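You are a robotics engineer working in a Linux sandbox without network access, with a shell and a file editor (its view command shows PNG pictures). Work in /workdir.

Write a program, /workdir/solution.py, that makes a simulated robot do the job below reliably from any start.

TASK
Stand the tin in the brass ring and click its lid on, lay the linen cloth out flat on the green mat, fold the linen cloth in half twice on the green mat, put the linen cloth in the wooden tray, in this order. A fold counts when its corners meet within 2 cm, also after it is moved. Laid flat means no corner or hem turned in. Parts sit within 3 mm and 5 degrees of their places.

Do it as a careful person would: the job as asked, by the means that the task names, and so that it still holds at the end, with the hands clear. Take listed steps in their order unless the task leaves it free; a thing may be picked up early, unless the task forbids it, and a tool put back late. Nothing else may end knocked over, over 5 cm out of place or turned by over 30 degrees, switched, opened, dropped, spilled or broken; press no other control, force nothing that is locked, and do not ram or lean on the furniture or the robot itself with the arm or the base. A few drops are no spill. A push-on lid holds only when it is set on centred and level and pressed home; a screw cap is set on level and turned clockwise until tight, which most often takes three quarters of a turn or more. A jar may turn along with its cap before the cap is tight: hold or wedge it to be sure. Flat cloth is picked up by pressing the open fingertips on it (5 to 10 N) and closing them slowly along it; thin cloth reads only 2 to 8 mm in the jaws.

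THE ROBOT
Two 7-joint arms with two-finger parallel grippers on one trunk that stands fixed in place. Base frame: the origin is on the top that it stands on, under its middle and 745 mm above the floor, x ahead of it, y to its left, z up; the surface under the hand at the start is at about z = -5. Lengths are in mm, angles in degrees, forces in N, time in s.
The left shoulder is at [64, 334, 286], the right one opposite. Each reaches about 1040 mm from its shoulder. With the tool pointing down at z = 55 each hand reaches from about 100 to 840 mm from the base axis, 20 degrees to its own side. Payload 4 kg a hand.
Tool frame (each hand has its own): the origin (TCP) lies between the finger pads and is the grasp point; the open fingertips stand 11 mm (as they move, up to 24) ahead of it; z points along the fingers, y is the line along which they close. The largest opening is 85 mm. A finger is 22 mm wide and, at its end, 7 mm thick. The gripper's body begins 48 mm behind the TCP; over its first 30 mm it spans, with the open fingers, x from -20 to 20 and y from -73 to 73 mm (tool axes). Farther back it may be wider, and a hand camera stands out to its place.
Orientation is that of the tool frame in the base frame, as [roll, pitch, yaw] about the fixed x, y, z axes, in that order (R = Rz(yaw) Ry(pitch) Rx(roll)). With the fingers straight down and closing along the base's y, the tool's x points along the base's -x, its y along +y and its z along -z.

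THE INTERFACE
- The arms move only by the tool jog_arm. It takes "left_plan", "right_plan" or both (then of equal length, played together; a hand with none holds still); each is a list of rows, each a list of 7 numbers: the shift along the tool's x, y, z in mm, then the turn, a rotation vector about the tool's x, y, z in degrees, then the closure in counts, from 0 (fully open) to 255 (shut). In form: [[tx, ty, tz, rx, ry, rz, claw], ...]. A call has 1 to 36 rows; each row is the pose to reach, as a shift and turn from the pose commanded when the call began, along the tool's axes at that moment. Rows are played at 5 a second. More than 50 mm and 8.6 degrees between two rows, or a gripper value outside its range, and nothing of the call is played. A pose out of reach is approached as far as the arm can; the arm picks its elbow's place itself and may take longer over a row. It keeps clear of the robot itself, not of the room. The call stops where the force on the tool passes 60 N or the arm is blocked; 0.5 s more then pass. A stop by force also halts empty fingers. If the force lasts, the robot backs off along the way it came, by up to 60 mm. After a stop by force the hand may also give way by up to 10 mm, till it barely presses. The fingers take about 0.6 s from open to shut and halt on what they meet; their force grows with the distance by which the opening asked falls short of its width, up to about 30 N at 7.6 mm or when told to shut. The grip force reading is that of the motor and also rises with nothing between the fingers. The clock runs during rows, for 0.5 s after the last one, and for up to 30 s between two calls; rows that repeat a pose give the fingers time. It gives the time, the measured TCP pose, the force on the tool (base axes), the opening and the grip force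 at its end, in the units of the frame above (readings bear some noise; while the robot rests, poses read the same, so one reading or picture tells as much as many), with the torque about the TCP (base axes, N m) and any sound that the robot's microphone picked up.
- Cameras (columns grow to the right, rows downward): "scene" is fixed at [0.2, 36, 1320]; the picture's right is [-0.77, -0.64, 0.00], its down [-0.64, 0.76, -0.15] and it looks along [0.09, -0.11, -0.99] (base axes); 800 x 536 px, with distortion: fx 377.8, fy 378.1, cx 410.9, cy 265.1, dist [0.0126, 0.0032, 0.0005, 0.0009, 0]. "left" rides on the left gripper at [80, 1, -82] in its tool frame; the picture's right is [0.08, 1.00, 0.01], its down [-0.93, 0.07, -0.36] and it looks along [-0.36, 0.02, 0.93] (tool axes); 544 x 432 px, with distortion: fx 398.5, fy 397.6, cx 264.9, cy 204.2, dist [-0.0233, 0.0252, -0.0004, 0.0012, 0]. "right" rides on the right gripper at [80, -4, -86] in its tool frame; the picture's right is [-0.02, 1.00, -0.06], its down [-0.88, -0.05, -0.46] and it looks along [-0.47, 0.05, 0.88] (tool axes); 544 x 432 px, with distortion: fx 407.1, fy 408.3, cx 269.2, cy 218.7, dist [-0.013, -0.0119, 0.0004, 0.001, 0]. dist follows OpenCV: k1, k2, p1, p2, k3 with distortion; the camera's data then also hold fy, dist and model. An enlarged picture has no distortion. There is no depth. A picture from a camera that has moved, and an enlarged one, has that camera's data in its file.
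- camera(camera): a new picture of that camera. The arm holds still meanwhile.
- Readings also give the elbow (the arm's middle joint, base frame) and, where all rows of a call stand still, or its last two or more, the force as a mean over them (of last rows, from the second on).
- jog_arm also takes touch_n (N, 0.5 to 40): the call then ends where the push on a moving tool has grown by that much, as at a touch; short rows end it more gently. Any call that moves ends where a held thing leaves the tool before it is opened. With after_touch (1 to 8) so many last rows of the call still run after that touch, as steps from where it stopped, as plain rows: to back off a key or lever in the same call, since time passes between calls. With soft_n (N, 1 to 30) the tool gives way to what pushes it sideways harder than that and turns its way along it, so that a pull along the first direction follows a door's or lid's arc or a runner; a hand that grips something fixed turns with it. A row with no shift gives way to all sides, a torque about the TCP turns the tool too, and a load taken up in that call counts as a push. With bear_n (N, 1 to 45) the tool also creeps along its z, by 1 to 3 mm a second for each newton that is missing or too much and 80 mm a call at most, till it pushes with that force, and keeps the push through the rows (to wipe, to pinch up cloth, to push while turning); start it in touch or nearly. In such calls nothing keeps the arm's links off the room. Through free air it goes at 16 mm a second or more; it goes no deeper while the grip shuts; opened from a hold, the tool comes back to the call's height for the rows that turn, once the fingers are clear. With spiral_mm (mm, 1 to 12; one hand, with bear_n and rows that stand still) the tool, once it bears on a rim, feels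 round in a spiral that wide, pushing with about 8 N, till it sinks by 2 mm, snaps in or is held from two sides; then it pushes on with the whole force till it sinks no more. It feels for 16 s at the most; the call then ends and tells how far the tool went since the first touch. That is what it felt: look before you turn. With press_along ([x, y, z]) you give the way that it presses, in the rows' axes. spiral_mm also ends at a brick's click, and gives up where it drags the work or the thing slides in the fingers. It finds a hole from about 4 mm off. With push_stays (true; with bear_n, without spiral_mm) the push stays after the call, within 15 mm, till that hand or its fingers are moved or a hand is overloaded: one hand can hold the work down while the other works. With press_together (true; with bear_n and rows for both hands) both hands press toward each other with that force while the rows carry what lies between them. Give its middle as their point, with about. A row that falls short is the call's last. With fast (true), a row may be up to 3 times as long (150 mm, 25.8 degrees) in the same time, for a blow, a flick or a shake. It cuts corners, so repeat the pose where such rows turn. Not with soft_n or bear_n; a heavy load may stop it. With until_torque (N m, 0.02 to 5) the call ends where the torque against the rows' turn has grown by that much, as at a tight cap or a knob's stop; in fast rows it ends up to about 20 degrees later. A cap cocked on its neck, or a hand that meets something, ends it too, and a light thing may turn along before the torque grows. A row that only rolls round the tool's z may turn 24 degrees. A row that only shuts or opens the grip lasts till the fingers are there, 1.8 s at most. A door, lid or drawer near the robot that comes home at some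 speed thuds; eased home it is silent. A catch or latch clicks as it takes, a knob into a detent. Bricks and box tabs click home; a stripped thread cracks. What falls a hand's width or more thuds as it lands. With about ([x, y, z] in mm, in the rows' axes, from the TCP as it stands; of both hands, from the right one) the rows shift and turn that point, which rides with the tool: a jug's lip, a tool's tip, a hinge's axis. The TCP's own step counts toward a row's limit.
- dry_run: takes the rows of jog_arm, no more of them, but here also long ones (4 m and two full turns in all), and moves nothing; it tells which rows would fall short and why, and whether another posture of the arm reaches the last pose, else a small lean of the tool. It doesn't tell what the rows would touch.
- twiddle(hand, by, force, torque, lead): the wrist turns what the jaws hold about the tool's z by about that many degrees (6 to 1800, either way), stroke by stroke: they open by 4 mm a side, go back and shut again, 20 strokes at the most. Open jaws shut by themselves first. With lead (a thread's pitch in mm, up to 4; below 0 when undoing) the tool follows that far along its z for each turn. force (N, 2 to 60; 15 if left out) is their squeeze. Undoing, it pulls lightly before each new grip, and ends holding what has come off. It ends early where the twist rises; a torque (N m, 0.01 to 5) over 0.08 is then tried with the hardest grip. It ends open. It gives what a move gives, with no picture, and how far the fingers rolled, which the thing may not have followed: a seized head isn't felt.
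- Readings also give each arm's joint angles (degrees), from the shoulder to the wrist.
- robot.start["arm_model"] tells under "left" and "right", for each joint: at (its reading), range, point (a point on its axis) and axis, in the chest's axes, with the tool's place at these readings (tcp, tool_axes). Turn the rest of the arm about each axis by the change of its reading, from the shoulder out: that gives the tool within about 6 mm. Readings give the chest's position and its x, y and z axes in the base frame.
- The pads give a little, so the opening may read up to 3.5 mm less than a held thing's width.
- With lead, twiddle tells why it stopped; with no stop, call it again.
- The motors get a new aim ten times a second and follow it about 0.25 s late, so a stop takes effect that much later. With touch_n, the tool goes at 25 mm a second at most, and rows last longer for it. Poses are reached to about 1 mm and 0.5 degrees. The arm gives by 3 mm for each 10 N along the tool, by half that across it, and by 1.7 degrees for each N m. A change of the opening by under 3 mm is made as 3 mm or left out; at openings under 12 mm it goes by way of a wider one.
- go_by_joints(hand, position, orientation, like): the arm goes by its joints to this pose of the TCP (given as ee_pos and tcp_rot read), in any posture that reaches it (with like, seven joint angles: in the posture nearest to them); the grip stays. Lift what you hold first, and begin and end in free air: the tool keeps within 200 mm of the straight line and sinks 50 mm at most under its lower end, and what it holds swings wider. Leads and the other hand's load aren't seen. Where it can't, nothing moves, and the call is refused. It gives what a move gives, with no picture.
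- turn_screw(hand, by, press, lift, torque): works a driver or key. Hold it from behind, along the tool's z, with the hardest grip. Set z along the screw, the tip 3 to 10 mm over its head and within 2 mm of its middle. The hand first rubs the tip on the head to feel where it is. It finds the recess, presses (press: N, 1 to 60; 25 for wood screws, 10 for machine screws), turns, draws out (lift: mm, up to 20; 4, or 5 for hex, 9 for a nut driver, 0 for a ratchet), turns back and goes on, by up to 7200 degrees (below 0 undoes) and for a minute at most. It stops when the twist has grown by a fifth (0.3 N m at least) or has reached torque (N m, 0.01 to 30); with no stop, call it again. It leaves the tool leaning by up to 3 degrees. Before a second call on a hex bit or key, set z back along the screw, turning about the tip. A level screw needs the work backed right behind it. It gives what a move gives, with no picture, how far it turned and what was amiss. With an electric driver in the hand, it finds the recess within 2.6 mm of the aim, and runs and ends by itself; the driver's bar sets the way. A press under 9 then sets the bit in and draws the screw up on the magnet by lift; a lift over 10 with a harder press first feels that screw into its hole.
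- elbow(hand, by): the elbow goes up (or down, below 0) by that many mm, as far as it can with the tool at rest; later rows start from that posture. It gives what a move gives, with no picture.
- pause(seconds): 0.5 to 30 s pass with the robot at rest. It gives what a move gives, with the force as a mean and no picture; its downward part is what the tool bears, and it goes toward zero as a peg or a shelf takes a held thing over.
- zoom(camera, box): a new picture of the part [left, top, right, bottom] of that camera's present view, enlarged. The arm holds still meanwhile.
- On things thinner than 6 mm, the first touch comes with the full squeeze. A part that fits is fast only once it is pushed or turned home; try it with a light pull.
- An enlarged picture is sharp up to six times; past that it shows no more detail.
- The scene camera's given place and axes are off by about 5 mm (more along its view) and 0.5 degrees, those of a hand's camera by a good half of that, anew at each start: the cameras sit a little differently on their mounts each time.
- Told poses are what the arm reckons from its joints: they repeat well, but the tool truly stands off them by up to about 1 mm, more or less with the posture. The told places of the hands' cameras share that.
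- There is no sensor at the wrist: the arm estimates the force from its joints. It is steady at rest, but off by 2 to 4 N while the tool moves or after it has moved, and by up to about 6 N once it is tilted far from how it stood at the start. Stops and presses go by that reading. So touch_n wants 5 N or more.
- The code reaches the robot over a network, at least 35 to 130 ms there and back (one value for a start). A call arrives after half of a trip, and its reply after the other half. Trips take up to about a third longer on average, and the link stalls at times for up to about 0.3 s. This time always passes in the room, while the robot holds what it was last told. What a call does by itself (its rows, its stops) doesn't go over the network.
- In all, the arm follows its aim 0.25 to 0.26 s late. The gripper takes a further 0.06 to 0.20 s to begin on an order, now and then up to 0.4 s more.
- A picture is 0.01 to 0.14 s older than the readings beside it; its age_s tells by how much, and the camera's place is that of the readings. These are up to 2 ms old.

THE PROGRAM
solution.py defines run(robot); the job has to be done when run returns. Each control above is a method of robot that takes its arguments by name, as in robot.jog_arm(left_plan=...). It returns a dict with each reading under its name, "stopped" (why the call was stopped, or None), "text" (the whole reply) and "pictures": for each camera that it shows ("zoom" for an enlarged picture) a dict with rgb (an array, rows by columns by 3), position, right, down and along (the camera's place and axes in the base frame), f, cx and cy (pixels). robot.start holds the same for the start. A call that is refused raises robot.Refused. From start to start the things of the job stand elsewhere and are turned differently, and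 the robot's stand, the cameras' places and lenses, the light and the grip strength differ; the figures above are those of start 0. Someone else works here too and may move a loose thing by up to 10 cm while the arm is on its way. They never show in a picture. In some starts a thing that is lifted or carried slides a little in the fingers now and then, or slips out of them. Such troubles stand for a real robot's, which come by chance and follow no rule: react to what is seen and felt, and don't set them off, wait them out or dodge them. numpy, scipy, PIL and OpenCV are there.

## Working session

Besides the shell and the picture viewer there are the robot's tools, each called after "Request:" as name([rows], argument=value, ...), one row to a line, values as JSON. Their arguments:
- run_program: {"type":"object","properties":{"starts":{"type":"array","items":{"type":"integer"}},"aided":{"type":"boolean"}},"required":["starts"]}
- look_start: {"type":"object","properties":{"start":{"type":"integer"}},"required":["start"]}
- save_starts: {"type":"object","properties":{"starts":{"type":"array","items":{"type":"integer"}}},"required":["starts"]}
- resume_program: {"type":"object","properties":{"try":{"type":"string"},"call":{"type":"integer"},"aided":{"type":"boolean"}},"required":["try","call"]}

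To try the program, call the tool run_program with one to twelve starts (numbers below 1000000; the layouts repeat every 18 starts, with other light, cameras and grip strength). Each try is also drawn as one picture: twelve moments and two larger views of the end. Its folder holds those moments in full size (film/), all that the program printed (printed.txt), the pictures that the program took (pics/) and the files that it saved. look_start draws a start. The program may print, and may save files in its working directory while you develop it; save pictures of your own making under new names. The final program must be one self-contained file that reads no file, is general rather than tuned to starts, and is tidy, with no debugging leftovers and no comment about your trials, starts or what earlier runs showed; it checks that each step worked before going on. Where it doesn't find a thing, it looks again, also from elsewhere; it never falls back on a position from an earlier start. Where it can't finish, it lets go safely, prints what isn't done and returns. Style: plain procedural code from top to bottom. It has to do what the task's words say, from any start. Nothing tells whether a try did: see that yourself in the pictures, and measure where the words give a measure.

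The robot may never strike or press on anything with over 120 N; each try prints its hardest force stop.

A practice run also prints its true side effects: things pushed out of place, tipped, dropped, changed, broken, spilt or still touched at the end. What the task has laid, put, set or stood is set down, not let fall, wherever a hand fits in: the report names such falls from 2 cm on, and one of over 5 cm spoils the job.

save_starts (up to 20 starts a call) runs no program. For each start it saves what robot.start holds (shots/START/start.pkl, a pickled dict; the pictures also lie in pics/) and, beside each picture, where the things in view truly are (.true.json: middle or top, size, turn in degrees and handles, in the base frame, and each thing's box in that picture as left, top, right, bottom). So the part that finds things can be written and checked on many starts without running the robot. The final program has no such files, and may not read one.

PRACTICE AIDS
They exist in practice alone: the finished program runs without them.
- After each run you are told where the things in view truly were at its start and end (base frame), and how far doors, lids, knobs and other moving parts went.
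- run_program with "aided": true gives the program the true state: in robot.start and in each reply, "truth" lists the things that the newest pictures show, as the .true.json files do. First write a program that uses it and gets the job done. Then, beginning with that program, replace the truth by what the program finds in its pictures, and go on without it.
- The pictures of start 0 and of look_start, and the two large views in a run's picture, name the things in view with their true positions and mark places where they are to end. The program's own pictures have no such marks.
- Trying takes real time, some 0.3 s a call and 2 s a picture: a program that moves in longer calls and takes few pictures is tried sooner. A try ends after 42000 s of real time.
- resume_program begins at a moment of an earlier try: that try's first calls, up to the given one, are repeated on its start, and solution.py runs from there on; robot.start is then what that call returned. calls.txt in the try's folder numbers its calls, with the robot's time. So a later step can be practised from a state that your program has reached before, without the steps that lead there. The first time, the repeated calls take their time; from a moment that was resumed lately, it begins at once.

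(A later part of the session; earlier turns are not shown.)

View /workdir/out/ends.png

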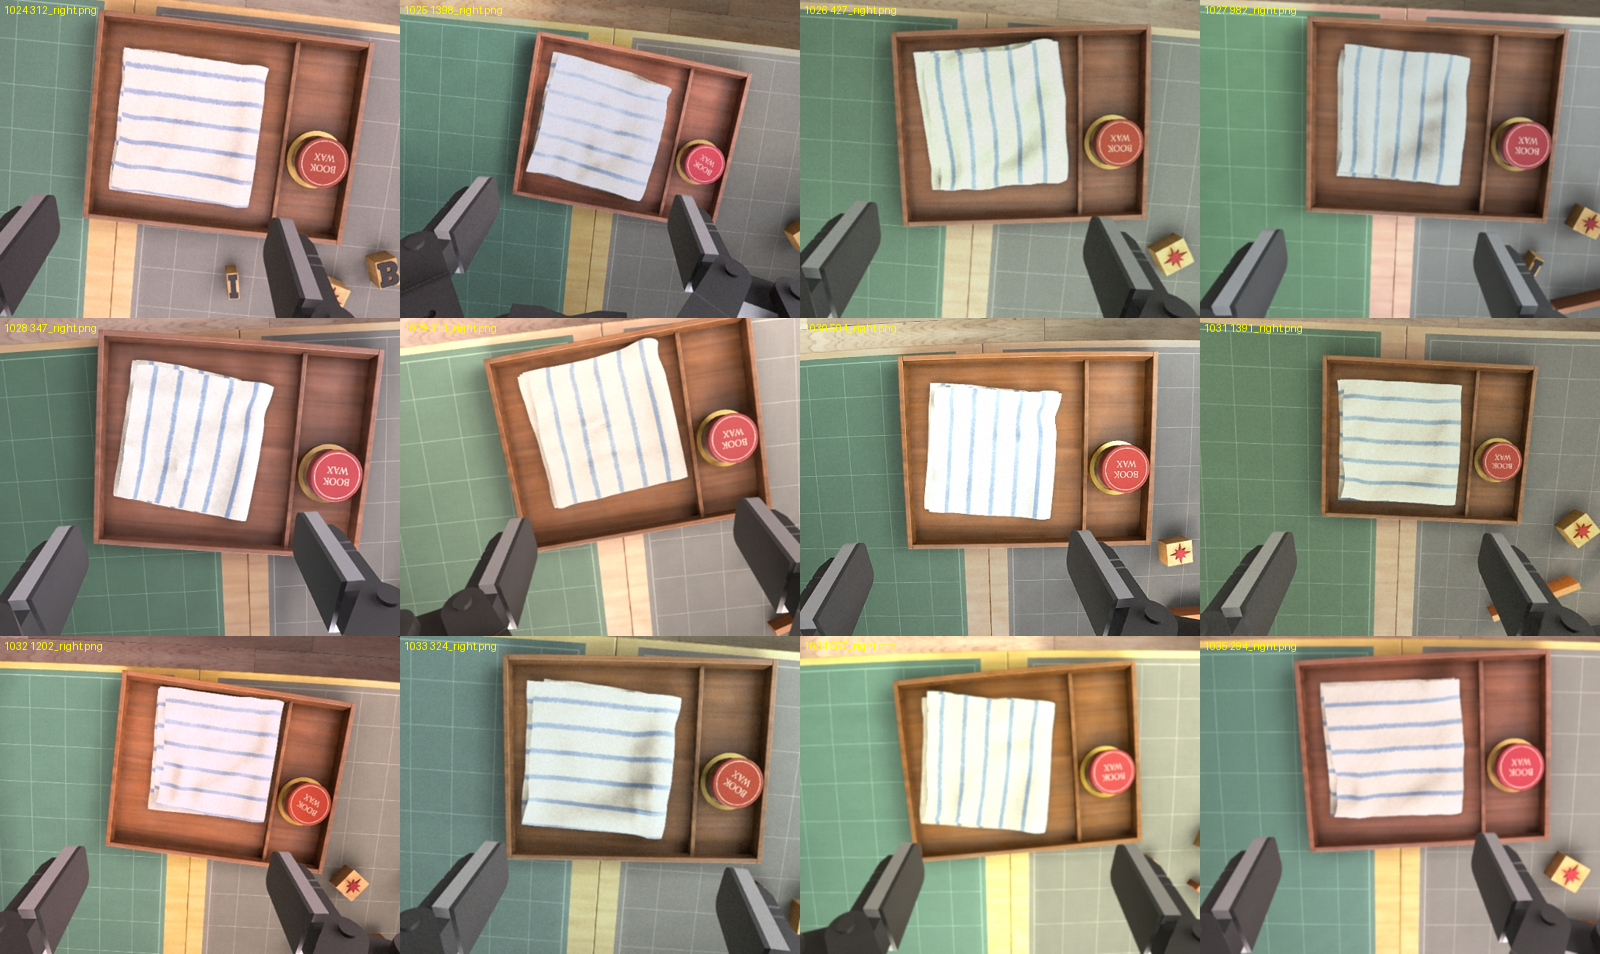

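```bash
cd /workdir; python3 - <<'E'
from PIL import Image, ImageDraw
ss=[1025,1027,1031,1032]
out=Image.new('RGB',(2000,940))
for i,s in enumerate(ss):
    im=Image.open(f'runs/108_start{s}/film.png').convert('RGB').crop((0,0,1280,600)).resize((1000,469))
    ImageDraw.Draw(im).text((60,2),str(s),fill=(255,255,0))
    out.paste(im,(1000*(i%2),470*(i//2)))
out.save('out/long4.png')
E
grep -n "#" solution.py | grep -v "^[0-9]*:# ---" | head -20; grep -n "print(\|open(\|truth" solution.py
```

```text
23:S = {}  # what is known at present about the robot and the table
485:# For each round thing: the usual height of its top over the mat and the mix of colours in which it stands out.
1056:PATIENCE = 2750  # the number of calls after which the cloth is not spread again
1057:PINCH = 42  # the opening from which the fingertips gather a ridge of cloth
1058:HELD = .5  # the jaws read more than this with cloth in them
1547:OVERHANG = 22  # how far an end of the cloth is put over the table's edge, to be taken there by its faces
1548:INSET = 21  # how far from the corners of that end the hands take it
1549:ROUGH, NEAT = 16, 10  # how far the outline may be off after the first fold, and after the second
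1550:FOUR_LAYERS = 2.2  # the jaws read more than this on the cloth folded twice
1552:# The hands' way in the second fold, as (share of the way, height).
1705:    middle = (left + right) / 2 + way(axis + 90) * 5  # the lower half loses a little in the fold
1714:    less = np.interp(edge_tilt('right', along, OVERHANG, 0), [20, 26], [8, 6])  # a steep hand misses an end that droops
1729:    grazing = (run_up, half - 12), (165, half - 30)  # the hems are brushed backward before they bear any weight
1776:    for hand in HANDS:  # stiff cloth pushes its lower half along
1779:    carry([at(*ARC[-1]), at(1, 10)], 8)  # on a slant, so that no slack gets under the fingers
1925:        print('Stopped: %s. Not done: %s.' % (reason, '; '.join(name for _, name in steps)))
```

View /workdir/out/long4.png

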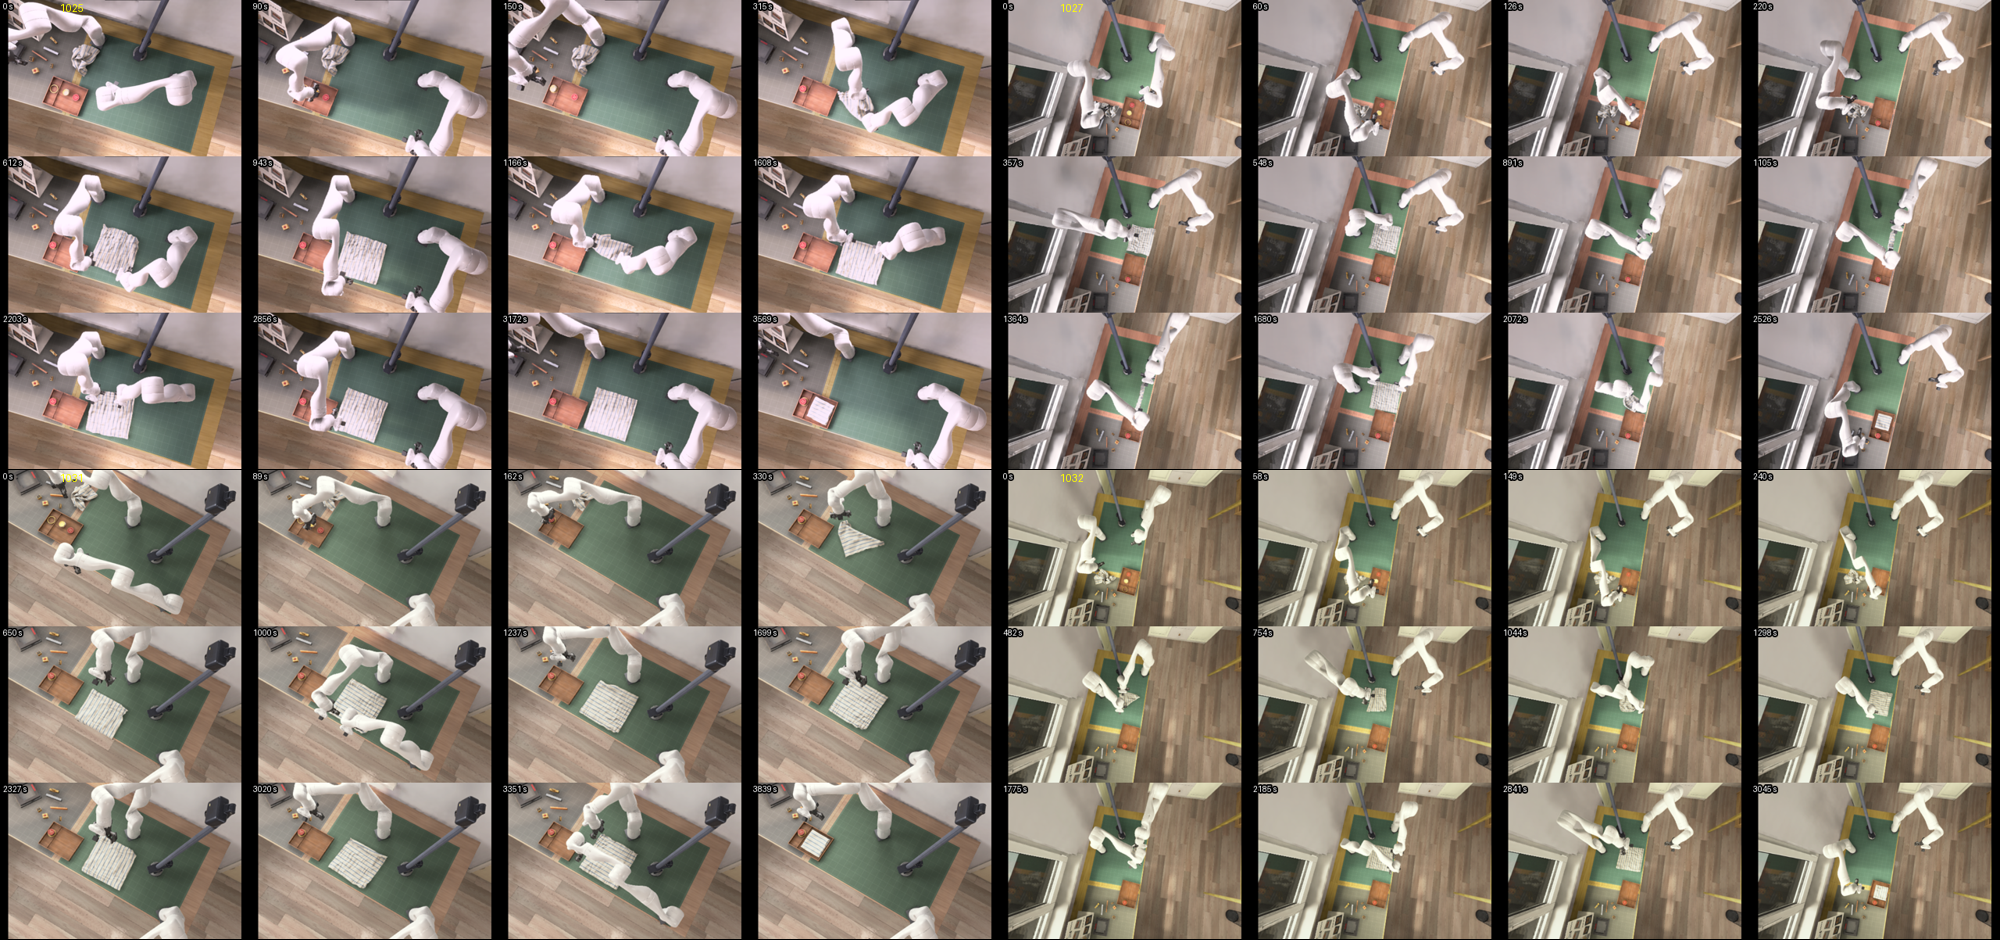

